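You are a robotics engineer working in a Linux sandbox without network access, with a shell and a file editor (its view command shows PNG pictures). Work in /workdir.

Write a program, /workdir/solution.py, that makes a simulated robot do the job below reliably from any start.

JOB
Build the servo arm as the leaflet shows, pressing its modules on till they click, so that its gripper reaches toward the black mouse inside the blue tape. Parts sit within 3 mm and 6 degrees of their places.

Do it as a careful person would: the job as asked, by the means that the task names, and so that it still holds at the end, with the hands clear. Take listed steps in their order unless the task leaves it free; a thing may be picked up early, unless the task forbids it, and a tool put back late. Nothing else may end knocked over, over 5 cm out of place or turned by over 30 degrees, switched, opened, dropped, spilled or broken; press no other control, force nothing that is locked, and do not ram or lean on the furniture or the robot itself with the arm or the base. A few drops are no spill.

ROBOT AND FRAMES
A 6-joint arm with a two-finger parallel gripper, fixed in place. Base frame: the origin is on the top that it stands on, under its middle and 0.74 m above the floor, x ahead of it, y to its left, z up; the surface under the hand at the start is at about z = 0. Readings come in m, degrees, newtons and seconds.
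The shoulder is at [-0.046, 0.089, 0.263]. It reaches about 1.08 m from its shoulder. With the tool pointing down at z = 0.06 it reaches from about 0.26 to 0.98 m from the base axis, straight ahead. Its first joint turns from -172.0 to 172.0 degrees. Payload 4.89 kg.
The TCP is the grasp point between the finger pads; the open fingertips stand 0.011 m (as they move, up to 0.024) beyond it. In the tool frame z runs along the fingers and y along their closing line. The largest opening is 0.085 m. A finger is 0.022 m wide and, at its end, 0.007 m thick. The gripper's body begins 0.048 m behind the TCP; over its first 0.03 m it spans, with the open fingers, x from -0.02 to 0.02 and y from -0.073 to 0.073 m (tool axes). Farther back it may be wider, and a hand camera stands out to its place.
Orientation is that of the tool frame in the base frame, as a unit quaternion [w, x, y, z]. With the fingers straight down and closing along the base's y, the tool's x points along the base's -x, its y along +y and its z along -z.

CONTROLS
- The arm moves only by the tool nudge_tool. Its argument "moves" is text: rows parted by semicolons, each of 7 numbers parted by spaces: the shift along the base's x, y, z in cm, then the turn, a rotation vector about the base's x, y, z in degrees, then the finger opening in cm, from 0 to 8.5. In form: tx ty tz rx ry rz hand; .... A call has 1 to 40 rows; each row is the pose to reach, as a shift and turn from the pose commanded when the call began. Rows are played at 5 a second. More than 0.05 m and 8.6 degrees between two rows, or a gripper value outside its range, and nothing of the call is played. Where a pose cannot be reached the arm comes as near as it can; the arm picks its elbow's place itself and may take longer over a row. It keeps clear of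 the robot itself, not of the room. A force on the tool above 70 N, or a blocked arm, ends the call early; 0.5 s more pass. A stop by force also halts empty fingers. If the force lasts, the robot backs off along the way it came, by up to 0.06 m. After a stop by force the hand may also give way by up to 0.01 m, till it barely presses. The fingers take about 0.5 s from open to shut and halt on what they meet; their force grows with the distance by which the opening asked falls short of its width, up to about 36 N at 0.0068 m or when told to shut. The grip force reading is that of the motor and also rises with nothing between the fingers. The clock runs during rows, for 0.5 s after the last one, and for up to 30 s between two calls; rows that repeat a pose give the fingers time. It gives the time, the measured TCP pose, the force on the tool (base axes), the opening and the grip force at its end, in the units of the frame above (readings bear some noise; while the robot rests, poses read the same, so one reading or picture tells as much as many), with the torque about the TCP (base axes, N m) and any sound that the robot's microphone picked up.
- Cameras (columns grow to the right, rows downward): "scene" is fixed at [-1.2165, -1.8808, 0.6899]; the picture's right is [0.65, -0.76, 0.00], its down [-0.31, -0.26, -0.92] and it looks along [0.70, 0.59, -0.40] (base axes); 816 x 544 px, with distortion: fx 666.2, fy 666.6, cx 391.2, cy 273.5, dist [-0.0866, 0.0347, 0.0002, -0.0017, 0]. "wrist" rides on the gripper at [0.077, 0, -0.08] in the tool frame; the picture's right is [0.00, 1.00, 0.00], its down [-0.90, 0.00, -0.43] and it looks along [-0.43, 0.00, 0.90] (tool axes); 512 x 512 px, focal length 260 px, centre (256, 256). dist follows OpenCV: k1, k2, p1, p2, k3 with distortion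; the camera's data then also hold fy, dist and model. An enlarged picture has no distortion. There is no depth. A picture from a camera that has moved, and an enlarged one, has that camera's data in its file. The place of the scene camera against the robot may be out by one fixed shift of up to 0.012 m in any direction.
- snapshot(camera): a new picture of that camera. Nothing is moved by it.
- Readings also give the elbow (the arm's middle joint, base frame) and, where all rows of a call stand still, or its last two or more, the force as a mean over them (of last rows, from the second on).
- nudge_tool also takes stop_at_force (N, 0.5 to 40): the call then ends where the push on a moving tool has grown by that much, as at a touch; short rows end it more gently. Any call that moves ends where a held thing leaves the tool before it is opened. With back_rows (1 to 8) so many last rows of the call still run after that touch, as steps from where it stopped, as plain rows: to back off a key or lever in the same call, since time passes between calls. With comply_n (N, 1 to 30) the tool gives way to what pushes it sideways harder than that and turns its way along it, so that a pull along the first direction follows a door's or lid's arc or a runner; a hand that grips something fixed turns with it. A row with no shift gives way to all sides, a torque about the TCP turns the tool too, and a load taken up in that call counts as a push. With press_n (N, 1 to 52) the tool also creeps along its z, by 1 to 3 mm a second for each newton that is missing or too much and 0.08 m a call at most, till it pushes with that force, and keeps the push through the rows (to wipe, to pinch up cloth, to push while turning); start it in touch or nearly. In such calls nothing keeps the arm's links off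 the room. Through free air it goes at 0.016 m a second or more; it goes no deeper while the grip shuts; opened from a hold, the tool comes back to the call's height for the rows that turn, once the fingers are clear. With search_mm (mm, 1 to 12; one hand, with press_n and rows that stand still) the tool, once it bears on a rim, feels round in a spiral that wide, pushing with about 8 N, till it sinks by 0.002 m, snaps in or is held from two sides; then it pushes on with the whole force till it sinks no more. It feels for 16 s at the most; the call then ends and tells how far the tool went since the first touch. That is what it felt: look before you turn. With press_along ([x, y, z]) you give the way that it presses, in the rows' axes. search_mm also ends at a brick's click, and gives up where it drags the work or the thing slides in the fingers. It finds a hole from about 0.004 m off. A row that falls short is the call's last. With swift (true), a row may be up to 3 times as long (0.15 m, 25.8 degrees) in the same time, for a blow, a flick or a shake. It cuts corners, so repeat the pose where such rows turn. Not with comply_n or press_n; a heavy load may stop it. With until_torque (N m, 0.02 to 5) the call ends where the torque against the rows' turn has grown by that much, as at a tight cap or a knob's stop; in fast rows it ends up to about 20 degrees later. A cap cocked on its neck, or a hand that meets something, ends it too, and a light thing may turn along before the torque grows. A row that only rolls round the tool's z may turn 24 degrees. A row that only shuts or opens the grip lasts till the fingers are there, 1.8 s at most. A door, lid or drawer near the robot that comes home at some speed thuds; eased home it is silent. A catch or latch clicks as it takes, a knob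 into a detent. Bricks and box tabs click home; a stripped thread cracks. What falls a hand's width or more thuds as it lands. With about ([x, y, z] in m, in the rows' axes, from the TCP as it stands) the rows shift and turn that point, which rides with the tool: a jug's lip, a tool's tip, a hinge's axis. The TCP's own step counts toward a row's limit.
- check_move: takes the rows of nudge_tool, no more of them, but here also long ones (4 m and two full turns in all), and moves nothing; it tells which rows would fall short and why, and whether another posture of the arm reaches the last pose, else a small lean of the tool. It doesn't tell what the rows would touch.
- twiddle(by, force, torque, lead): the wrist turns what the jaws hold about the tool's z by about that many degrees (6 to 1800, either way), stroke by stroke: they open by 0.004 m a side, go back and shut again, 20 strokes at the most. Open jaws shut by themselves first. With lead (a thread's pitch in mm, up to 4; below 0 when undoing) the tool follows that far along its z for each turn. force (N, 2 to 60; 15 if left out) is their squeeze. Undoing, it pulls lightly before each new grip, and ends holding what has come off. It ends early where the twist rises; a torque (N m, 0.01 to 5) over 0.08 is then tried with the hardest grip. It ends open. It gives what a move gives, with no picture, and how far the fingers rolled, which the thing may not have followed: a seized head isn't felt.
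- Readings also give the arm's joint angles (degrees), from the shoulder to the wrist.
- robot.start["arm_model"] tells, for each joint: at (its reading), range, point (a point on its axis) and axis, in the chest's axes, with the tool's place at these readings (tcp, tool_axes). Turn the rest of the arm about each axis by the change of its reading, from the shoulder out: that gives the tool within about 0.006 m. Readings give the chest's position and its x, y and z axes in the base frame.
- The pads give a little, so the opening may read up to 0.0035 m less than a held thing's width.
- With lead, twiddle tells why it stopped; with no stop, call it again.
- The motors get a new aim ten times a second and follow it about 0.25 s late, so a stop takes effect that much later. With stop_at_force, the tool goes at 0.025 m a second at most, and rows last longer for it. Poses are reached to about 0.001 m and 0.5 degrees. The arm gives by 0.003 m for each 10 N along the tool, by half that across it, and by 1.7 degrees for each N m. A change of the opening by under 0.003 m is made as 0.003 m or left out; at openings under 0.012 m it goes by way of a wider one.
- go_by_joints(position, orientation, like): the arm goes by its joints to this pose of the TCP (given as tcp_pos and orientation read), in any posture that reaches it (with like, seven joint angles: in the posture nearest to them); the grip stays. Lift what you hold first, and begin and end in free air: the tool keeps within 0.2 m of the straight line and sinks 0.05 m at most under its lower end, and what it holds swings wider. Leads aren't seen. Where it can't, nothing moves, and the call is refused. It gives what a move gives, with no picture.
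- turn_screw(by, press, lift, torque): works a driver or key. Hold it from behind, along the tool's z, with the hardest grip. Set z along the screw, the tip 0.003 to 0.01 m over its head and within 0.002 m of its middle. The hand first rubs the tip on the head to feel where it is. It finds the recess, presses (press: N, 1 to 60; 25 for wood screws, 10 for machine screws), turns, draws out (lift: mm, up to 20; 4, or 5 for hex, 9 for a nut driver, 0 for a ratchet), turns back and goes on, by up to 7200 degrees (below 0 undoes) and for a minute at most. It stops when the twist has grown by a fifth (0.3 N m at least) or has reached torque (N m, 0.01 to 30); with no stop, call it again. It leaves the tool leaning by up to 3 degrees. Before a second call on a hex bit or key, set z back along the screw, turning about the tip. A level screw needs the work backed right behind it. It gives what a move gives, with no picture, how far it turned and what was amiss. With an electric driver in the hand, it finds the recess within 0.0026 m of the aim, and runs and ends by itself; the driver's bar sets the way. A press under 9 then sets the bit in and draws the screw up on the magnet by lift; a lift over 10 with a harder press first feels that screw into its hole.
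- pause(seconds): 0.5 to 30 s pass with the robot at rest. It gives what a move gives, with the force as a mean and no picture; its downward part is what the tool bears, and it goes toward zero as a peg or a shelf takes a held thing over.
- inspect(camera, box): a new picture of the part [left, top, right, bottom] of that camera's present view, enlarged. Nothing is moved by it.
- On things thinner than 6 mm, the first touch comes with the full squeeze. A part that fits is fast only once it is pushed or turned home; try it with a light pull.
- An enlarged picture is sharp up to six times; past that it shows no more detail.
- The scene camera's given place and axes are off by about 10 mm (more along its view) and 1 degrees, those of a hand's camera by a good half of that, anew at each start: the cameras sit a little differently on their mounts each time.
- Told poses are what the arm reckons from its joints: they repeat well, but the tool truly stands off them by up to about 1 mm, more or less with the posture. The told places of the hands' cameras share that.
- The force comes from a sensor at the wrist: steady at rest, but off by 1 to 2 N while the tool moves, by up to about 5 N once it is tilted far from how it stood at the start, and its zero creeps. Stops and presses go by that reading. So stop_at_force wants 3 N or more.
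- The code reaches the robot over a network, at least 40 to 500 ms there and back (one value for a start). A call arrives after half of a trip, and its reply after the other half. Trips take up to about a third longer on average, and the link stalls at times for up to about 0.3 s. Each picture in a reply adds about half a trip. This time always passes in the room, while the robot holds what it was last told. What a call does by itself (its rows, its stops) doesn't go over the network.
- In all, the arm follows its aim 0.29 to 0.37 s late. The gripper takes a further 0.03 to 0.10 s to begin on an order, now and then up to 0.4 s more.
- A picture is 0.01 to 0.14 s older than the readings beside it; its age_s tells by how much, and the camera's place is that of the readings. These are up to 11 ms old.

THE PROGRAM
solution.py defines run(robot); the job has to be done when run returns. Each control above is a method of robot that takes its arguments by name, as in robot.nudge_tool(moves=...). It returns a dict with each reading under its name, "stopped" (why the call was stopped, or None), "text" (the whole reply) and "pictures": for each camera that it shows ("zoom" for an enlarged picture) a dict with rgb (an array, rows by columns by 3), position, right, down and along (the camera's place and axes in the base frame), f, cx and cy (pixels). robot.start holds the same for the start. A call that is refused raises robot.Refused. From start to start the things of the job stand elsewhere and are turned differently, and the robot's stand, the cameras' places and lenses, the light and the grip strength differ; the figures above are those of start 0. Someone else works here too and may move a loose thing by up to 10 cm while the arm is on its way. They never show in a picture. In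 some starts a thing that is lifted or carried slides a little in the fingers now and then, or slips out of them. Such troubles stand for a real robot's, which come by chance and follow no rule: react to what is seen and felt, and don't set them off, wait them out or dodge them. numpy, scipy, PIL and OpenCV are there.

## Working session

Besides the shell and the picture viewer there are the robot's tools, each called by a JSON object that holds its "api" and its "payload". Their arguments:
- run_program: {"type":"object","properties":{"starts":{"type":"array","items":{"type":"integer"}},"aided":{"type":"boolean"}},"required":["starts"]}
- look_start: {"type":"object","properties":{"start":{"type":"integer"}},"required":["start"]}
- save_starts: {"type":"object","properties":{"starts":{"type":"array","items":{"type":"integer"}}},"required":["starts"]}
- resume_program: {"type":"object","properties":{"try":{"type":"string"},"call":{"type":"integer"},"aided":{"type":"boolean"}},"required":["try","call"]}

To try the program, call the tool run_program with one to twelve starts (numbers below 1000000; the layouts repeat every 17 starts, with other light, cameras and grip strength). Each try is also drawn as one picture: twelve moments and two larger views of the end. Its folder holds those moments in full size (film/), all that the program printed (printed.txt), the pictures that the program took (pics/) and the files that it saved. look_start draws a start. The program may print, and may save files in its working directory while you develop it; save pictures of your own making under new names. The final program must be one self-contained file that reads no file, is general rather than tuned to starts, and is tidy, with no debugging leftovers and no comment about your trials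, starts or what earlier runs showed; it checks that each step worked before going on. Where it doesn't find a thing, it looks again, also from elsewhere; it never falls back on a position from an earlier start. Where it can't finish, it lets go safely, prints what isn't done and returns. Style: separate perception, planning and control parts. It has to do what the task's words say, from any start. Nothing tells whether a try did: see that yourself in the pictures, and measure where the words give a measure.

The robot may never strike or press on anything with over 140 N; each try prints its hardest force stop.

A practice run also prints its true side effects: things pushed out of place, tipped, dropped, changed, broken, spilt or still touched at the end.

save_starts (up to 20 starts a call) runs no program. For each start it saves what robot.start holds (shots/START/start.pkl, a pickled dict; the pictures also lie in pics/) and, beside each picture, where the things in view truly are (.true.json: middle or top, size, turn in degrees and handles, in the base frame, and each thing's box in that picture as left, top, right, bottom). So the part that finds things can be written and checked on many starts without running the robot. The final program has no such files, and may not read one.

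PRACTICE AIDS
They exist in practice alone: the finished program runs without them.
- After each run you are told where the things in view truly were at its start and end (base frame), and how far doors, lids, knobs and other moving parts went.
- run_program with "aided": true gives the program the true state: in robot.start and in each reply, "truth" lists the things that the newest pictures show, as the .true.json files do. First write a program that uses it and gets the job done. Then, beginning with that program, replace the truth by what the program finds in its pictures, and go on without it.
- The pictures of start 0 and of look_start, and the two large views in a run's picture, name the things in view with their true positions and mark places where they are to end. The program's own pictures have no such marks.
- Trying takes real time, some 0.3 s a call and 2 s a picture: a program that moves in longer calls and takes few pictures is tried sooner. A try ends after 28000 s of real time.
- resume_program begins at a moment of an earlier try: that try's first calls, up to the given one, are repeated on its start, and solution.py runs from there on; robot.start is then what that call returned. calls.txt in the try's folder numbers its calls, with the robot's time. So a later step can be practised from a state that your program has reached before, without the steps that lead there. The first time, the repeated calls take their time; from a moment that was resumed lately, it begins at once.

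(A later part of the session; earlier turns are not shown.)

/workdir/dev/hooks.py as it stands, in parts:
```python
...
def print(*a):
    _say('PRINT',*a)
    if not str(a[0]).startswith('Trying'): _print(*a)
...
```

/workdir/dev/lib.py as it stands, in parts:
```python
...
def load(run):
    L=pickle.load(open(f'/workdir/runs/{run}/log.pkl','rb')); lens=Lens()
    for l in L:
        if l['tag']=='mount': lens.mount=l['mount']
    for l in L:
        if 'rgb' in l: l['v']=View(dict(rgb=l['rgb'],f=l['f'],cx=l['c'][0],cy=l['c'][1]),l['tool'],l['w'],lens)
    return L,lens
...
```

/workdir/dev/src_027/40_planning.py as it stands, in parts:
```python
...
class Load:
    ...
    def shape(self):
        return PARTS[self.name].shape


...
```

{"api": "run_program", "payload": {"starts": [102,103,104,105,106,107]}}

```text
start 102: the program ran to its end; ended at 873 s after 498 calls; force stops 0; side effects: none; picture: runs/027_start102/film.png
truly, at the start (base frame, m): arm battery middle [0.376, 0.408, 0.013], turned -5.0 degrees; black mouse middle [0.585, 0.326, 0.016], turned -173.0 degrees; servo controller middle [0.394, -0.067, 0.012], turned 57.0 degrees; red stop button middle [0.328, 0.253, 0.013], turned -172.0 degrees; base servo middle [0.847, 0.147, 0.024], turned 128.0 degrees; turntable middle [1.055, 0.096, 0.012], turned -108.0 degrees; shoulder servo middle [0.916, 0.137, 0.024], turned -169.0 degrees; upper arm link middle [0.785, 0.046, 0.039], turned -89.0 degrees; blue elbow servo middle [0.932, -0.028, 0.024], turned 68.0 degrees; forearm tube middle [0.798, 0.327, 0.013], turned 1.0 degrees; counterweight middle [0.867, 0.215, 0.008], turned 36.0 degrees; wrist servo middle [0.597, -0.066, 0.033], turned -27.0 degrees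; small gripper middle [0.643, 0.016, 0.06], turned 55.0 degrees; white camera middle [0.382, 0.253, 0.013], turned -61.0 degrees; arm leaflet middle [0.655, 0.478, 0.133], turned 0.0 degrees; wooden gripper stand middle [0.355, 0.115, 0.047], turned 0.0 degrees
truly, at the end (base frame, m): arm battery middle [0.65, 0.122, 0.029], turned 0.0 degrees; black mouse middle [0.57, 0.205, 0.03], turned 0.0 degrees; servo controller middle [0.733, 0.122, 0.029], turned 0.0 degrees; red stop button middle [0.57, 0.122, 0.03], turned 179.0 degrees; base servo middle [0.72, 0.205, 0.04], turned 0.0 degrees; turntable middle [0.73, 0.205, 0.066], turned 180.0 degrees; shoulder servo middle [0.738, 0.205, 0.091], turned 0.0 degrees; upper arm link middle [0.73, 0.205, 0.144], turned 0.0 degrees; blue elbow servo middle [0.737, 0.205, 0.197], turned 0.0 degrees; forearm tube middle [0.691, 0.205, 0.223], turned 0.0 degrees; counterweight middle [0.76, 0.205, 0.234], turned 0.0 degrees; wrist servo middle [0.595, 0.204, 0.215], turned 0.0 degrees; small gripper middle [0.57, 0.205, 0.162], turned 0.0 degrees; white camera middle [0.595, 0.205, 0.251], turned 0.0 degrees; arm base board middle [0.655, 0.17, 0.019], turned 0.0 degrees
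Trying again: the part slipped out of the fingers.
The servo arm is built.

start 103: the program ran to its end; ended at 842 s after 500 calls; force stops 0; side effects: none; picture: runs/027_start103/film.png
truly, at the start (base frame, m): arm battery middle [0.355, 0.308, 0.013], turned -16.0 degrees; black mouse middle [0.446, 0.368, 0.016], turned -79.0 degrees; servo controller middle [0.598, -0.013, 0.012], turned -92.0 degrees; red stop button middle [0.301, 0.379, 0.013], turned -103.0 degrees; base servo middle [0.84, 0.347, 0.024], turned -35.0 degrees; turntable middle [0.678, 0.062, 0.012], turned -68.0 degrees; shoulder servo middle [0.835, 0.281, 0.024], turned -173.0 degrees; upper arm link middle [0.856, 0.214, 0.039], turned -116.0 degrees; blue elbow servo middle [1.001, 0.216, 0.024], turned 151.0 degrees; forearm tube middle [0.63, 0.39, 0.013], turned 10.0 degrees; counterweight middle [0.789, 0.147, 0.008], turned -133.0 degrees; wrist servo middle [0.269, 0.275, 0.033], turned -128.0 degrees; small gripper middle [0.414, 0.118, 0.06], turned -131.0 degrees; white camera middle [0.377, 0.392, 0.013], turned -168.0 degrees; arm leaflet middle [0.591, 0.536, 0.133], turned 0.0 degrees; arm base board middle [0.605, 0.22, 0.019], turned 0.0 degrees
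truly, at the end (base frame, m): arm battery middle [0.601, 0.172, 0.029], turned 0.0 degrees; black mouse middle [0.52, 0.255, 0.03], turned -1.0 degrees; servo controller middle [0.683, 0.172, 0.029], turned 0.0 degrees; red stop button middle [0.52, 0.172, 0.03], turned 178.0 degrees; base servo middle [0.67, 0.255, 0.04], turned 0.0 degrees; turntable middle [0.68, 0.255, 0.066], turned 0.0 degrees; shoulder servo middle [0.688, 0.255, 0.091], turned 0.0 degrees; upper arm link middle [0.68, 0.255, 0.144], turned 180.0 degrees; blue elbow servo middle [0.687, 0.255, 0.197], turned 0.0 degrees; forearm tube middle [0.641, 0.255, 0.223], turned 0.0 degrees; counterweight middle [0.71, 0.255, 0.234], turned 0.0 degrees; wrist servo middle [0.545, 0.254, 0.215], turned 0.0 degrees; small gripper middle [0.52, 0.255, 0.162], turned 180.0 degrees; white camera middle [0.545, 0.255, 0.251], turned 0.0 degrees; arm base board middle [0.605, 0.22, 0.019], turned 0.0 degrees
Trying again: the part slipped out of the fingers.
The servo arm is built.

start 104: the program ran to its end; ended at 897 s after 483 calls; force stops 0; side effects: none; picture: runs/027_start104/film.png
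truly, at the start (base frame, m): arm battery middle [0.288, -0.382, 0.013], turned -113.0 degrees; black mouse middle [0.663, -0.21, 0.016], turned -55.0 degrees; servo controller middle [0.374, -0.022, 0.012], turned 142.0 degrees; red stop button middle [0.554, -0.119, 0.013], turned -94.0 degrees; base servo middle [0.942, -0.436, 0.024], turned -115.0 degrees; turntable middle [0.7, -0.742, 0.012], turned 93.0 degrees; shoulder servo middle [0.8, -0.545, 0.024], turned 101.0 degrees; upper arm link middle [0.742, -0.59, 0.039], turned 149.0 degrees; blue elbow servo middle [0.696, -0.526, 0.024], turned 74.0 degrees; forearm tube middle [0.919, -0.573, 0.013], turned 32.0 degrees; counterweight middle [0.527, -0.546, 0.008], turned 154.0 degrees; wrist servo middle [0.459, -0.149, 0.033], turned -79.0 degrees; small gripper middle [0.348, -0.431, 0.06], turned 91.0 degrees; white camera middle [0.494, 0.003, 0.013], turned 40.0 degrees; wooden gripper stand middle [0.332, -0.17, 0.047], turned -45.0 degrees; green terminal block middle [0.32, 0.041, 0.011], turned -45.0 degrees
truly, at the end (base frame, m): arm battery middle [0.546, -0.374, 0.029], turned -45.0 degrees; black mouse middle [0.548, -0.258, 0.03], turned -45.0 degrees; servo controller middle [0.605, -0.432, 0.029], turned -45.0 degrees; red stop button middle [0.49, -0.317, 0.03], turned -137.0 degrees; base servo middle [0.654, -0.364, 0.04], turned -45.0 degrees; turntable middle [0.661, -0.371, 0.066], turned 135.0 degrees; shoulder servo middle [0.667, -0.377, 0.091], turned -45.0 degrees; upper arm link middle [0.661, -0.371, 0.144], turned 135.0 degrees; blue elbow servo middle [0.666, -0.376, 0.197], turned -45.0 degrees; forearm tube middle [0.633, -0.343, 0.223], turned -45.0 degrees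; counterweight middle [0.682, -0.392, 0.234], turned -45.0 degrees; wrist servo middle [0.565, -0.276, 0.215], turned -45.0 degrees; small gripper middle [0.549, -0.258, 0.162], turned 135.0 degrees; white camera middle [0.566, -0.275, 0.251], turned -46.0 degrees; arm base board middle [0.584, -0.343, 0.019], turned -45.0 degrees
The servo arm is built.

start 105: the program ran to its end; ended at 838 s after 518 calls; force stops 0; side effects: none; picture: runs/027_start105/film.png
truly, at the start (base frame, m): arm battery middle [0.445, 0.2, 0.013], turned 4.0 degrees; black mouse middle [0.459, 0.431, 0.016], turned 178.0 degrees; servo controller middle [0.302, 0.113, 0.012], turned -155.0 degrees; red stop button middle [0.47, 0.054, 0.013], turned -8.0 degrees; base servo middle [0.921, 0.335, 0.024], turned 83.0 degrees; turntable middle [0.977, 0.183, 0.012], turned 120.0 degrees; shoulder servo middle [0.889, 0.096, 0.024], turned -17.0 degrees; upper arm link middle [0.816, 0.437, 0.039], turned 147.0 degrees; blue elbow servo middle [0.972, 0.465, 0.024], turned -63.0 degrees; forearm tube middle [0.661, 0.419, 0.013], turned -20.0 degrees; counterweight middle [0.853, 0.271, 0.008], turned -64.0 degrees; wrist servo middle [0.415, 0.282, 0.033], turned -165.0 degrees; small gripper middle [0.346, 0.401, 0.06], turned -113.0 degrees; white camera middle [0.53, 0.131, 0.013], turned -166.0 degrees; arm base board middle [0.655, 0.27, 0.019], turned 0.0 degrees; wooden gripper stand middle [0.355, 0.215, 0.047], turned 0.0 degrees
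truly, at the end (base frame, m): arm battery middle [0.651, 0.223, 0.029], turned 0.0 degrees; black mouse middle [0.57, 0.305, 0.03], turned 0.0 degrees; servo controller middle [0.733, 0.222, 0.029], turned 0.0 degrees; red stop button middle [0.57, 0.222, 0.03], turned 0.0 degrees; base servo middle [0.72, 0.305, 0.04], turned 0.0 degrees; turntable middle [0.73, 0.305, 0.066], turned 180.0 degrees; shoulder servo middle [0.738, 0.305, 0.091], turned 0.0 degrees; upper arm link middle [0.73, 0.305, 0.144], turned 180.0 degrees; blue elbow servo middle [0.737, 0.305, 0.197], turned 0.0 degrees; forearm tube middle [0.691, 0.305, 0.223], turned 0.0 degrees; counterweight middle [0.76, 0.305, 0.234], turned 0.0 degrees; wrist servo middle [0.595, 0.304, 0.215], turned 0.0 degrees; small gripper middle [0.57, 0.305, 0.162], turned -180.0 degrees; white camera middle [0.595, 0.305, 0.251], turned 0.0 degrees; arm base board middle [0.655, 0.27, 0.019], turned 0.0 degrees; arm leaflet middle [0.668, 0.586, 0.133], turned 0.0 degrees
Trying again: the fingers did not close on the shoulder servo.
The servo arm is built.

start 106: the program ran to its end; ended at 1027 s after 561 calls; force stops 0; side effects: none; picture: runs/027_start106/film.png
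truly, at the start (base frame, m): arm battery middle [0.437, -0.127, 0.013], turned -79.0 degrees; black mouse middle [0.526, -0.043, 0.016], turned 47.0 degrees; servo controller middle [0.271, -0.177, 0.012], turned 167.0 degrees; red stop button middle [0.488, -0.362, 0.013], turned 14.0 degrees; base servo middle [0.802, -0.302, 0.024], turned -95.0 degrees; turntable middle [0.73, -0.477, 0.012], turned 19.0 degrees; shoulder servo middle [0.671, -0.536, 0.024], turned 86.0 degrees; upper arm link middle [0.827, -0.528, 0.039], turned -98.0 degrees; blue elbow servo middle [0.941, -0.268, 0.024], turned -115.0 degrees; forearm tube middle [0.976, -0.519, 0.013], turned -152.0 degrees; counterweight middle [0.523, -0.44, 0.008], turned 157.0 degrees; wrist servo middle [0.649, -0.13, 0.033], turned -58.0 degrees; small gripper middle [0.531, 0.12, 0.06], turned 169.0 degrees; white camera middle [0.695, -0.195, 0.013], turned 101.0 degrees; arm leaflet middle [0.786, -0.033, 0.133], turned -45.0 degrees; arm base board middle [0.583, -0.272, 0.019], turned -45.0 degrees
truly, at the end (base frame, m): arm battery middle [0.545, -0.303, 0.029], turned -45.0 degrees; black mouse middle [0.548, -0.187, 0.03], turned -46.0 degrees; servo controller middle [0.604, -0.361, 0.029], turned -45.0 degrees; red stop button middle [0.489, -0.246, 0.03], turned 43.0 degrees; base servo middle [0.654, -0.293, 0.04], turned -45.0 degrees; turntable middle [0.661, -0.301, 0.066], turned -45.0 degrees; shoulder servo middle [0.666, -0.306, 0.091], turned -45.0 degrees; upper arm link middle [0.661, -0.3, 0.144], turned -45.0 degrees; blue elbow servo middle [0.666, -0.306, 0.197], turned -45.0 degrees; forearm tube middle [0.633, -0.273, 0.223], turned -45.0 degrees; counterweight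 middle [0.682, -0.321, 0.234], turned -46.0 degrees; wrist servo middle [0.564, -0.205, 0.215], turned -45.0 degrees; small gripper middle [0.548, -0.187, 0.162], turned 135.0 degrees; white camera middle [0.565, -0.204, 0.251], turned -45.0 degrees; arm base board middle [0.583, -0.272, 0.019], turned -45.0 degrees
Trying again: the part slipped out of the fingers.
The servo arm is built.

start 107: the program ran to its end; ended at 1093 s after 575 calls; force stops 0; side effects: none; picture: runs/027_start107/film.png
truly, at the start (base frame, m): arm battery middle [0.351, 0.317, 0.013], turned 138.0 degrees; black mouse middle [0.56, 0.429, 0.016], turned -2.0 degrees; servo controller middle [0.456, 0.371, 0.012], turned -103.0 degrees; red stop button middle [0.367, 0.398, 0.013], turned -102.0 degrees; base servo middle [0.861, 0.395, 0.024], turned 48.0 degrees; turntable middle [0.685, 0.107, 0.012], turned 67.0 degrees; shoulder servo middle [0.842, 0.161, 0.024], turned 7.0 degrees; upper arm link middle [1.022, 0.118, 0.039], turned -159.0 degrees; blue elbow servo middle [0.939, 0.06, 0.024], turned -101.0 degrees; forearm tube middle [0.733, 0.435, 0.013], turned -14.0 degrees; counterweight middle [0.983, 0.32, 0.008], turned 32.0 degrees; wrist servo middle [0.6, 0.109, 0.033], turned -68.0 degrees; small gripper middle [0.262, 0.219, 0.06], turned -134.0 degrees; white camera middle [0.43, 0.269, 0.013], turned -66.0 degrees; green terminal block middle [0.197, 0.355, 0.011], turned 0.0 degrees; round buzzer middle [0.195, 0.305, 0.009], turned 0.0 degrees
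truly, at the end (base frame, m): arm battery middle [0.65, 0.222, 0.029], turned 0.0 degrees; black mouse middle [0.57, 0.305, 0.03], turned 0.0 degrees; servo controller middle [0.733, 0.222, 0.029], turned 0.0 degrees; red stop button middle [0.57, 0.222, 0.03], turned -88.0 degrees; base servo middle [0.72, 0.305, 0.04], turned 0.0 degrees; turntable middle [0.73, 0.305, 0.066], turned 0.0 degrees; shoulder servo middle [0.737, 0.305, 0.091], turned 0.0 degrees; upper arm link middle [0.73, 0.305, 0.144], turned 180.0 degrees; blue elbow servo middle [0.737, 0.305, 0.197], turned 0.0 degrees; forearm tube middle [0.69, 0.305, 0.223], turned 0.0 degrees; counterweight middle [0.759, 0.304, 0.234], turned 0.0 degrees; wrist servo middle [0.594, 0.304, 0.215], turned 0.0 degrees; small gripper middle [0.57, 0.305, 0.162], turned 180.0 degrees; white camera middle [0.594, 0.305, 0.251], turned 0.0 degrees; arm base board middle [0.655, 0.27, 0.019], turned 0.0 degrees
Trying again: the fingers did not close on the shoulder servo.
Trying again: the part slipped out of the fingers.
Trying again: the part slipped out of the fingers.
The servo arm is built.
```

```bash
cd /workdir && ls runs/027_start105 runs/027_start105/pics | head -20; ls runs/027_start105/pics | wc -l; cat runs/027_start105/printed.txt; sed -n 255,300p runs/027_start105/calls.txt | cut -c1-260
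```

```text
runs/027_start105:
calls.txt
film
film.png
pics
printed.txt
solution.py

runs/027_start105/pics:
000_scene.json
000_scene.png
000_wrist.json
000_wrist.png
004_wrist.json
004_wrist.png
008_zoom.json
008_zoom.png
012_zoom.json
012_zoom.png
015_zoom.json
226
Trying again: the fingers did not close on the shoulder servo.
The servo arm is built.
255 420.2 s nudge_tool
256 420.2 s inspect
257 422.2 s nudge_tool
258 424.7 s nudge_tool
259 426.7 s nudge_tool
260 428.4 s nudge_tool
261 429.5 s nudge_tool
262 431.4 s nudge_tool
263 431.6 s check_move
264 436.9 s nudge_tool
265 436.9 s inspect
266 437.1 s check_move
267 439.4 s nudge_tool
268 439.5 s inspect
269 439.6 s check_move
270 442.4 s nudge_tool
271 442.4 s inspect
272 446.4 s check_move
273 451.8 s nudge_tool
274 451.8 s inspect
275 453.8 s nudge_tool
276 456.1 s nudge_tool
277 457.8 s nudge_tool
278 457.9 s inspect
279 459.6 s nudge_tool
280 459.7 s check_move
281 462.4 s nudge_tool
282 462.5 s inspect
283 465.1 s nudge_tool
284 468.4 s nudge_tool
285 470.1 s nudge_tool
286 471.8 s nudge_tool
287 473.5 s nudge_tool
288 474.9 s nudge_tool
289 476.2 s nudge_tool
290 477.5 s nudge_tool
291 478.8 s nudge_tool
292 480.1 s nudge_tool
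293 481.4 s nudge_tool
294 483.6 s nudge_tool
295 485.3 s nudge_tool
296 486.6 s nudge_tool
297 487.8 s check_move
298 490.9 s nudge_tool
299 491.0 s inspect
300 492.8 s nudge_tool
```

```bash
cd /workdir && grep -h -B3 -A6 "did not close" runs/02[1-6]_start*/log.txt | cut -c1-220 | head -60; grep -h " width " runs/02[1-6]_start*/log.txt | awk '{print $4,$5}' | sort | uniq -c | sort -k3 -n | head -60
```

```text
[116 178s] advance stop button
[119 184s]    examine stop button 0.97 [ 0.44  0.05 -0.  ] [ 0. -0.  0.] (0.2s)
[122 190s]       width 0.0 30
[123 192s] PRINT Trying again: the fingers did not close on the stop button.
[123 192s] recover
[125 195s] find_again stop button
[128 202s]    TRUTH moved stop button [0.554, -0.119, 0.013] -> [0.572, -0.027, 0.013] -90.0 0
[134 207s]    seek stop button 0.85 [572. -28.  14.] tilt 0 up [0. 0. 1.]; 0.39 [ 566. -347.   30.] tilt 90 up [ 0.29 -0.96  0.  ] TRUE [572. -27.  13.] tilt 0 (1.8s)
[134 207s] advance stop button
[137 214s]    examine stop button 0.97 [-0.06 -0.07  0.05] [-0. -0. -0.] (0.2s)
--
[134 242s]    plan_remedy controller w 46 lean 7/8 tip 0 room 9.0 from [302. 113.  12.] tilt 0 up [-0. -0.  1.] to [434.  91.  12.] tilt 0 up [0. 0. 1.] (0.7s)
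[137 251s]    examine controller 0.85 [-0.14 -0.3   0.19] [ 0.   -0.   -0.18] (0.3s)
[140 258s]       width 0.0 46.0
[141 260s] PRINT Trying again: the fingers did not close on the controller.
[141 260s] recover
[143 263s] find_again controller
[147 274s]    TRUTH moved controller [0.302, 0.113, 0.012] -> [0.377, 0.106, 0.012] -148.0 0
[150 278s]    seek controller 0.81 [377. 106.  12.] tilt 0 up [-0. -0.  1.]; 0.52 [162.  53.  24.] tilt 90 up [ 0. -1. -0.]; 0.45 [142.  83.  10.] tilt 173 up [ 0.13 -0.   -0.99] TRUE [377. 106.  12.] tilt 0 (3.7s)
[150 278s] advance controller
[153 285s]    examine controller 0.83 [0.25 0.15 0.2 ] [-0.   -0.   -0.11] (0.3s)
--
[110 200s] advance stop button
[113 206s]    examine stop button 0.98 [-0.73 -0.12 -0.01] [ 0. -0. -0.] (0.2s)
[116 213s]       width 0.0 30
[117 215s] PRINT Trying again: the fingers did not close on the stop button.
[117 215s] recover
[119 218s] find_again stop button
[122 222s]    TRUTH moved stop button [0.488, -0.362, 0.013] -> [0.447, -0.333, 0.013] 6.0 0
[128 228s]    seek stop button 0.88 [ 447. -332.   13.] tilt 0 up [0. 0. 1.] TRUE [ 447. -333.   13.] tilt 0 (2.2s)
[128 228s] advance stop button
[131 235s]    examine stop button 0.98 [-0.05 -0.06  0.06] [ 0. -0. -0.] (0.2s)
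--
[390 617s] advance turntable
[393 622s]    examine turntable 0.97 [ 0.41 -0.03 -0.02] [-0.   0.  -0.6] (0.1s)
[396 628s]       width 0.0 56
[397 631s] PRINT Trying again: the fingers did not close on the turntable.
[397 631s] recover
[400 635s] find_again turntable
[409 644s]    seek turntable 0.97 [ 691. -689.   11.] tilt 0 up [0. 0. 1.]; 0.38 [ 547. -370.   25.] tilt 0 up [-0.  0.  1.] TRUE [ 691. -688.   12.] tilt 0 (1.3s)
[409 644s] advance turntable
[409 644s]    plan_remedy turntable w 56 lean 7/8 tip 0 room 9.0 from [ 691. -689.   11.] tilt 0 up [0. 0. 1.] to [ 624. -641.   11.] tilt 0 up [0. 0. 1.] (0.2s)
[412 649s]    examine turntable 0.95 [-0.34  0.57  0.26] [ 0.   -0.    0.17] (0.1s)
      2 0.0 30
      1 35.9 33.8
      3 36.0 33.8
      1 0.0 46.0
      1 44.5 46.4
      1 0.0 56
```

```bash
cd /workdir && cat > dev/mont2.py <<'EOF'
import sys,glob,os,cv2,numpy as np
run,a,b=sys.argv[1],int(sys.argv[2]),int(sys.argv[3])
fs=[f for f in sorted(glob.glob(f'/workdir/runs/{run}/pics/*.png')) if a<=int(os.path.basename(f)[:3])<=b and 'scene' not in f]
s=int(sys.argv[4]) if len(sys.argv)>4 else 200
ims=[]
for f in fs:
    im=cv2.resize(cv2.imread(f),(s,s),interpolation=cv2.INTER_AREA); cv2.putText(im,os.path.basename(f)[:3],(3,14),0,0.5,(0,255,255),1); ims.append(im)
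n=1400//s
while len(ims)%n: ims.append(np.zeros_like(ims[0]))
cv2.imwrite('/workdir/dev/o.png',np.vstack([np.hstack(ims[i:i+n]) for i in range(0,len(ims),n)]))
print(len(fs))
EOF
python dev/mont2.py 027_start105 205 285
```

```text
13
```

View /workdir/dev/o.png

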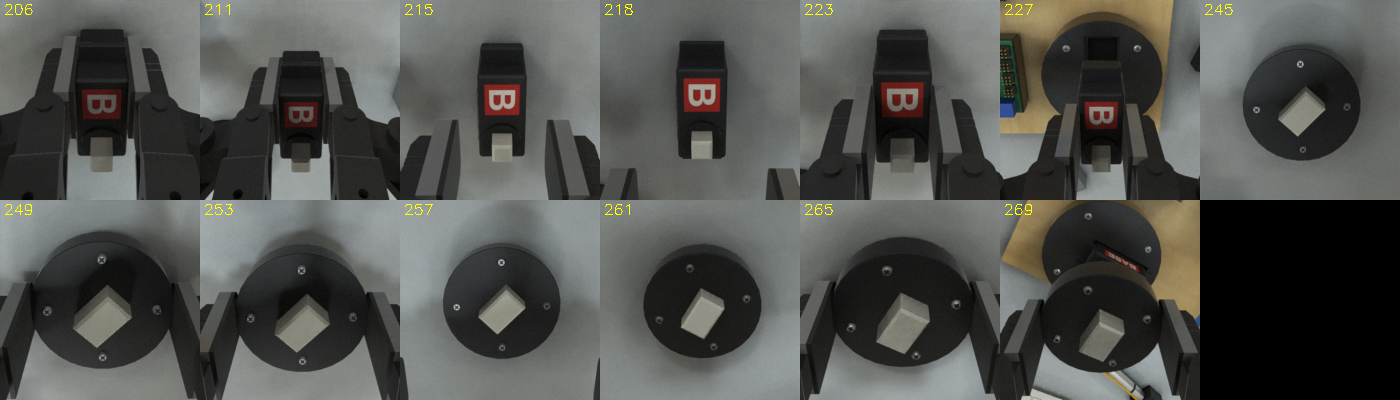

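```bash
cd /workdir && python dev/mont2.py 027_start105 284 325 280
```

```text
7
```

View /workdir/dev/o.png

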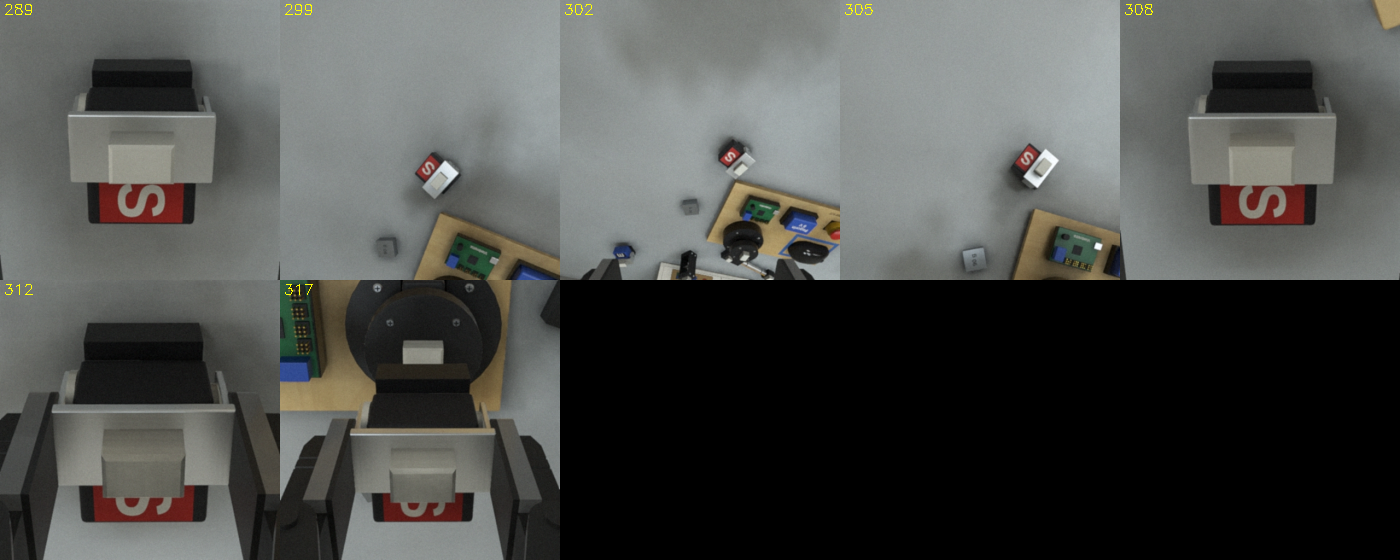

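```bash
cd /workdir && python - <<'EOF'
import json,numpy as np,cv2,glob
for n,(u,v) in ((289,(141,158)),(299,(160,180)),(308,(141,160))):
    f=glob.glob(f'runs/027_start105/pics/{n}_*.json')[0]; c=json.load(open(f)); im=cv2.imread(f[:-4]+'png'); s=im.shape[0]/280
    d=np.array(c['along'])+np.array(c['right'])*(u*s-c['cx'])/c['f']+np.array(c['down'])*(v*s-c['cy'])/c['f']; p=np.array(c['position'])
    print(n,(p+d*(0.048-p[2])/d[2]).round(3))
EOF
```

```text
289 [0.875 0.098 0.048]
299 [0.809 0.137 0.048]
308 [0.802 0.14  0.048]
```

{"api": "run_program", "payload": {"starts": [108,109,110,111,112,113]}}

```text
start 108: the program ran to its end; ended at 951 s after 571 calls; force stops 0; side effects: none; picture: runs/028_start108/film.png
truly, at the start (base frame, m): arm battery middle [0.381, -0.338, 0.013], turned -105.0 degrees; black mouse middle [0.543, -0.425, 0.016], turned -167.0 degrees; servo controller middle [0.312, -0.11, 0.012], turned 140.0 degrees; red stop button middle [0.647, -0.057, 0.013], turned -117.0 degrees; base servo middle [0.866, -0.428, 0.024], turned -135.0 degrees; turntable middle [0.867, -0.536, 0.012], turned -59.0 degrees; shoulder servo middle [0.862, -0.641, 0.024], turned -26.0 degrees; upper arm link middle [0.647, -0.579, 0.039], turned -76.0 degrees; blue elbow servo middle [0.978, -0.333, 0.024], turned -172.0 degrees; forearm tube middle [0.734, -0.147, 0.013], turned -53.0 degrees; counterweight middle [0.664, -0.468, 0.008], turned -176.0 degrees; wrist servo middle [0.541, 0.038, 0.033], turned -76.0 degrees; small gripper middle [0.556, -0.095, 0.06], turned -41.0 degrees; white camera middle [0.473, -0.161, 0.013], turned -171.0 degrees; wooden gripper stand middle [0.403, -0.099, 0.047], turned -45.0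 degrees; arm base board middle [0.654, -0.272, 0.019], turned -45.0 degrees
truly, at the end (base frame, m): arm battery middle [0.617, -0.303, 0.029], turned -45.0 degrees; black mouse middle [0.619, -0.188, 0.03], turned -44.0 degrees; servo controller middle [0.675, -0.361, 0.029], turned -45.0 degrees; red stop button middle [0.56, -0.246, 0.03], turned -134.0 degrees; base servo middle [0.725, -0.294, 0.04], turned -45.0 degrees; turntable middle [0.732, -0.301, 0.066], turned -45.0 degrees; shoulder servo middle [0.737, -0.306, 0.091], turned -45.0 degrees; upper arm link middle [0.732, -0.3, 0.144], turned -45.0 degrees; blue elbow servo middle [0.737, -0.306, 0.197], turned -45.0 degrees; forearm tube middle [0.704, -0.273, 0.223], turned -45.0 degrees; counterweight middle [0.753, -0.321, 0.234], turned -45.0 degrees; wrist servo middle [0.636, -0.205, 0.215], turned -45.0 degrees; small gripper middle [0.619, -0.187, 0.162], turned -45.0 degrees; white camera middle [0.636, -0.204, 0.251], turned -45.0 degrees; arm base board middle [0.654, -0.272, 0.019], turned -45.0 degrees
Trying again: the mouse is not home.
Trying again: the part slipped out of the fingers.
Trying again: the fingers did not close on the counterweight.
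The servo arm is built.

start 109: the program ran to its end; ended at 855 s after 500 calls; force stops 0; side effects: none; picture: runs/028_start109/film.png
truly, at the start (base frame, m): arm battery middle [0.489, -0.156, 0.013], turned 115.0 degrees; black mouse middle [0.626, -0.173, 0.016], turned -21.0 degrees; servo controller middle [0.434, -0.094, 0.012], turned -150.0 degrees; red stop button middle [0.537, -0.057, 0.013], turned 13.0 degrees; base servo middle [0.795, -0.557, 0.024], turned 155.0 degrees; turntable middle [0.581, -0.584, 0.012], turned 2.0 degrees; shoulder servo middle [0.959, -0.428, 0.024], turned 71.0 degrees; upper arm link middle [0.875, -0.421, 0.039], turned -140.0 degrees; blue elbow servo middle [0.911, -0.601, 0.024], turned 67.0 degrees; forearm tube middle [0.777, -0.34, 0.013], turned -31.0 degrees; counterweight middle [0.729, -0.746, 0.008], turned -131.0 degrees; wrist servo middle [0.388, -0.014, 0.033], turned -112.0 degrees; small gripper middle [0.294, -0.301, 0.06], turned -112.0 degrees; white camera middle [0.525, -0.499, 0.013], turned -16.0 degrees; wooden gripper stand middle [0.332, -0.17, 0.047], turned -45.0 degrees; purple motor driver middle [0.205, -0.071, 0.011], turned -45.0 degrees
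truly, at the end (base frame, m): arm battery middle [0.547, -0.374, 0.029], turned -45.0 degrees; black mouse middle [0.548, -0.258, 0.03], turned -45.0 degrees; servo controller middle [0.605, -0.432, 0.029], turned -45.0 degrees; red stop button middle [0.49, -0.317, 0.03], turned -45.0 degrees; base servo middle [0.654, -0.365, 0.04], turned -45.0 degrees; turntable middle [0.661, -0.372, 0.066], turned -45.0 degrees; shoulder servo middle [0.667, -0.377, 0.091], turned -45.0 degrees; upper arm link middle [0.661, -0.371, 0.144], turned 135.0 degrees; blue elbow servo middle [0.666, -0.377, 0.197], turned -45.0 degrees; forearm tube middle [0.633, -0.344, 0.223], turned -45.0 degrees; counterweight middle [0.682, -0.392, 0.234], turned -45.0 degrees; wrist servo middle [0.565, -0.277, 0.215], turned -45.0 degrees; small gripper middle [0.548, -0.259, 0.162], turned -45.0 degrees; white camera middle [0.565, -0.276, 0.251], turned -45.0 degrees; arm base board middle [0.584, -0.343, 0.019], turned -45.0 degrees
The servo arm is built.

start 110: the program ran to its end; ended at 867 s after 488 calls; force stops 0; side effects: none; picture: runs/028_start110/film.png
truly, at the start (base frame, m): arm battery middle [0.225, 0.259, 0.013], turned -160.0 degrees; black mouse middle [0.305, 0.387, 0.016], turned 79.0 degrees; servo controller middle [0.427, 0.057, 0.012], turned 163.0 degrees; red stop button middle [0.49, 0.399, 0.013], turned -53.0 degrees; base servo middle [0.856, 0.022, 0.024], turned 149.0 degrees; turntable middle [0.849, 0.342, 0.012], turned -121.0 degrees; shoulder servo middle [0.795, 0.183, 0.024], turned 127.0 degrees; upper arm link middle [0.597, 0.081, 0.039], turned 61.0 degrees; blue elbow servo middle [1.016, 0.311, 0.024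], turned 7.0 degrees; forearm tube middle [0.67, 0.431, 0.013], turned 0.0 degrees; counterweight middle [0.823, 0.091, 0.008], turned -120.0 degrees; wrist servo middle [0.295, 0.11, 0.033], turned 67.0 degrees; small gripper middle [0.418, 0.178, 0.06], turned 87.0 degrees; white camera middle [0.613, 0.141, 0.013], turned -105.0 degrees; arm base board middle [0.605, 0.27, 0.019], turned 0.0 degrees
truly, at the end (base frame, m): arm battery middle [0.6, 0.222, 0.029], turned 0.0 degrees; black mouse middle [0.52, 0.305, 0.03], turned 0.0 degrees; servo controller middle [0.683, 0.222, 0.029], turned -1.0 degrees; red stop button middle [0.52, 0.222, 0.03], turned 1.0 degrees; base servo middle [0.67, 0.305, 0.04], turned 0.0 degrees; turntable middle [0.68, 0.305, 0.066], turned 180.0 degrees; shoulder servo middle [0.688, 0.305, 0.091], turned 0.0 degrees; upper arm link middle [0.68, 0.305, 0.144], turned 0.0 degrees; blue elbow servo middle [0.687, 0.305, 0.197], turned 0.0 degrees; forearm tube middle [0.641, 0.305, 0.223], turned 0.0 degrees; counterweight middle [0.71, 0.305, 0.234], turned 0.0 degrees; wrist servo middle [0.545, 0.304, 0.215], turned 0.0 degrees; small gripper middle [0.52, 0.305, 0.162], turned 180.0 degrees; white camera middle [0.545, 0.305, 0.251], turned 0.0 degrees; arm base board middle [0.605, 0.27, 0.019], turned 0.0 degrees
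Trying again: the part slipped out of the fingers.
The servo arm is built.

start 111: the program ran to its end; ended at 940 s after 520 calls; force stops 0; side effects: none; picture: runs/028_start111/film.png
truly, at the start (base frame, m): arm battery middle [0.49, -0.046, 0.013], turned -57.0 degrees; black mouse middle [0.601, -0.16, 0.016], turned -48.0 degrees; servo controller middle [0.407, -0.131, 0.012], turned -117.0 degrees; red stop button middle [0.481, 0.034, 0.013], turned -75.0 degrees; base servo middle [0.619, -0.605, 0.024], turned -173.0 degrees; turntable middle [0.703, -0.572, 0.012], turned 95.0 degrees; shoulder servo middle [0.761, -0.666, 0.024], turned -67.0 degrees; upper arm link middle [0.854, -0.571, 0.039], turned 158.0 degrees; blue elbow servo middle [0.845, -0.418, 0.024], turned 53.0 degrees; forearm tube middle [0.776, -0.293, 0.013], turned -50.0 degrees; counterweight middle [0.685, -0.212, 0.008], turned -25.0 degrees; wrist servo middle [0.381, 0.011, 0.033], turned 143.0 degrees; small gripper middle [0.215, -0.215, 0.06], turned 156.0 degrees; white camera middle [0.488, -0.135, 0.013], turned 141.0 degrees; board leaflet middle [0.342, 0.335, 0.133], turned -45.0 degrees; arm leaflet middle [0.802, -0.125, 0.133], turned -45.0 degrees
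truly, at the end (base frame, m): arm battery middle [0.546, -0.374, 0.029], turned -45.0 degrees; black mouse middle [0.548, -0.258, 0.03], turned -45.0 degrees; servo controller middle [0.605, -0.432, 0.029], turned -45.0 degrees; red stop button middle [0.49, -0.317, 0.03], turned -134.0 degrees; base servo middle [0.654, -0.365, 0.04], turned -45.0 degrees; turntable middle [0.661, -0.372, 0.066], turned 135.0 degrees; shoulder servo middle [0.667, -0.377, 0.091], turned -45.0 degrees; upper arm link middle [0.661, -0.371, 0.144], turned 135.0 degrees; blue elbow servo middle [0.666, -0.377, 0.197], turned -45.0 degrees; forearm tube middle [0.633, -0.344, 0.223], turned -45.0 degrees; counterweight middle [0.682, -0.392, 0.234], turned -45.0 degrees; wrist servo middle [0.565, -0.277, 0.215], turned -45.0 degrees; small gripper middle [0.548, -0.258, 0.162], turned 135.0 degrees; white camera middle [0.565, -0.276, 0.251], turned -45.0 degrees; arm base board middle [0.584, -0.343, 0.019], turned -45.0 degrees
The servo arm is built.

start 112: the program ran to its end; ended at 880 s after 497 calls; force stops 0; side effects: none; picture: runs/028_start112/film.png
truly, at the start (base frame, m): arm battery middle [0.293, 0.443, 0.013], turned 94.0 degrees; black mouse middle [0.362, 0.345, 0.016], turned -89.0 degrees; servo controller middle [0.183, 0.346, 0.012], turned 103.0 degrees; red stop button middle [0.453, -0.015, 0.013], turned -76.0 degrees; base servo middle [0.528, 0.091, 0.024], turned -122.0 degrees; turntable middle [0.632, 0.032, 0.012], turned -180.0 degrees; shoulder servo middle [0.664, -0.041, 0.024], turned -32.0 degrees; upper arm link middle [0.895, 0.273, 0.039], turned -144.0 degrees; blue elbow servo middle [0.83, 0.181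, 0.024], turned 173.0 degrees; forearm tube middle [0.664, 0.379, 0.013], turned 1.0 degrees; counterweight middle [0.851, 0.338, 0.008], turned -25.0 degrees; small gripper middle [0.361, -0.047, 0.06], turned -2.0 degrees; white camera middle [0.286, 0.364, 0.013], turned 10.0 degrees; arm base board middle [0.555, 0.22, 0.019], turned 0.0 degrees; wooden gripper stand middle [0.255, 0.165, 0.047], turned 0.0 degrees; arm leaflet middle [0.563, 0.532, 0.133], turned 2.0 degrees
truly, at the end (base frame, m): arm battery middle [0.55, 0.172, 0.029], turned -1.0 degrees; black mouse middle [0.47, 0.255, 0.03], turned 0.0 degrees; servo controller middle [0.633, 0.172, 0.029], turned 0.0 degrees; red stop button middle [0.47, 0.172, 0.03], turned -91.0 degrees; base servo middle [0.62, 0.255, 0.04], turned 0.0 degrees; turntable middle [0.63, 0.255, 0.066], turned -180.0 degrees; shoulder servo middle [0.638, 0.255, 0.091], turned 0.0 degrees; upper arm link middle [0.63, 0.255, 0.144], turned 180.0 degrees; blue elbow servo middle [0.637, 0.255, 0.197], turned 0.0 degrees; forearm tube middle [0.591, 0.255, 0.223], turned 0.0 degrees; counterweight middle [0.659, 0.255, 0.234], turned 0.0 degrees; wrist servo middle [0.495, 0.254, 0.215], turned 0.0 degrees; small gripper middle [0.47, 0.255, 0.162], turned 0.0 degrees; white camera middle [0.494, 0.255, 0.251], turned 0.0 degrees; arm base board middle [0.555, 0.22, 0.019], turned 0.0 degrees
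Trying again: the part slipped out of the fingers.
The servo arm is built.

start 113: the program ran to its end; ended at 900 s after 557 calls; force stops 0; side effects: none; picture: runs/028_start113/film.png
truly, at the start (base frame, m): arm battery middle [0.472, -0.138, 0.013], turned 134.0 degrees; black mouse middle [0.692, -0.19, 0.016], turned 128.0 degrees; servo controller middle [0.4, -0.367, 0.012], turned -164.0 degrees; red stop button middle [0.498, -0.021, 0.013], turned -105.0 degrees; base servo middle [0.584, -0.628, 0.024], turned 116.0 degrees; turntable middle [0.92, -0.562, 0.012], turned 50.0 degrees; shoulder servo middle [0.863, -0.668, 0.024], turned -36.0 degrees; upper arm link middle [0.529, -0.426, 0.039], turned 23.0 degrees; blue elbow servo middle [1.027, -0.373, 0.024], turned 12.0 degrees; forearm tube middle [0.798, -0.308, 0.013], turned -47.0 degrees; counterweight middle [0.72, -0.567, 0.008], turned -59.0 degrees; wrist servo middle [0.546, -0.078, 0.033], turned 85.0 degrees; small gripper middle [0.339, -0.086, 0.06], turned -60.0 degrees; white camera middle [0.505, -0.201, 0.013], turned 151.0 degrees; wooden gripper stand middle [0.403, -0.17, 0.047], turned -45.0 degrees; arm base board middle [0.654, -0.343, 0.019], turned -45.0 degrees
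truly, at the end (base frame, m): arm battery middle [0.617, -0.373, 0.029], turned -45.0 degrees; black mouse middle [0.619, -0.257, 0.03], turned -45.0 degrees; servo controller middle [0.675, -0.432, 0.029], turned -45.0 degrees; red stop button middle [0.56, -0.317, 0.03], turned -134.0 degrees; base servo middle [0.725, -0.364, 0.04], turned -45.0 degrees; turntable middle [0.732, -0.371, 0.066], turned 135.0 degrees; shoulder servo middle [0.737, -0.377, 0.091], turned -45.0 degrees; upper arm link middle [0.732, -0.371, 0.144], turned -45.0 degrees; blue elbow servo middle [0.737, -0.376, 0.197], turned -45.0 degrees; forearm tube middle [0.704, -0.343, 0.223], turned -45.0 degrees; counterweight middle [0.752, -0.392, 0.234], turned -45.0 degrees; wrist servo middle [0.636, -0.276, 0.215], turned -45.0 degrees; small gripper middle [0.619, -0.257, 0.162], turned -45.0 degrees; white camera middle [0.636, -0.275, 0.251], turned -45.0 degrees; arm base board middle [0.654, -0.343, 0.019], turned -45.0 degrees
Trying again: the part slipped out of the fingers.
The servo arm is built.
```

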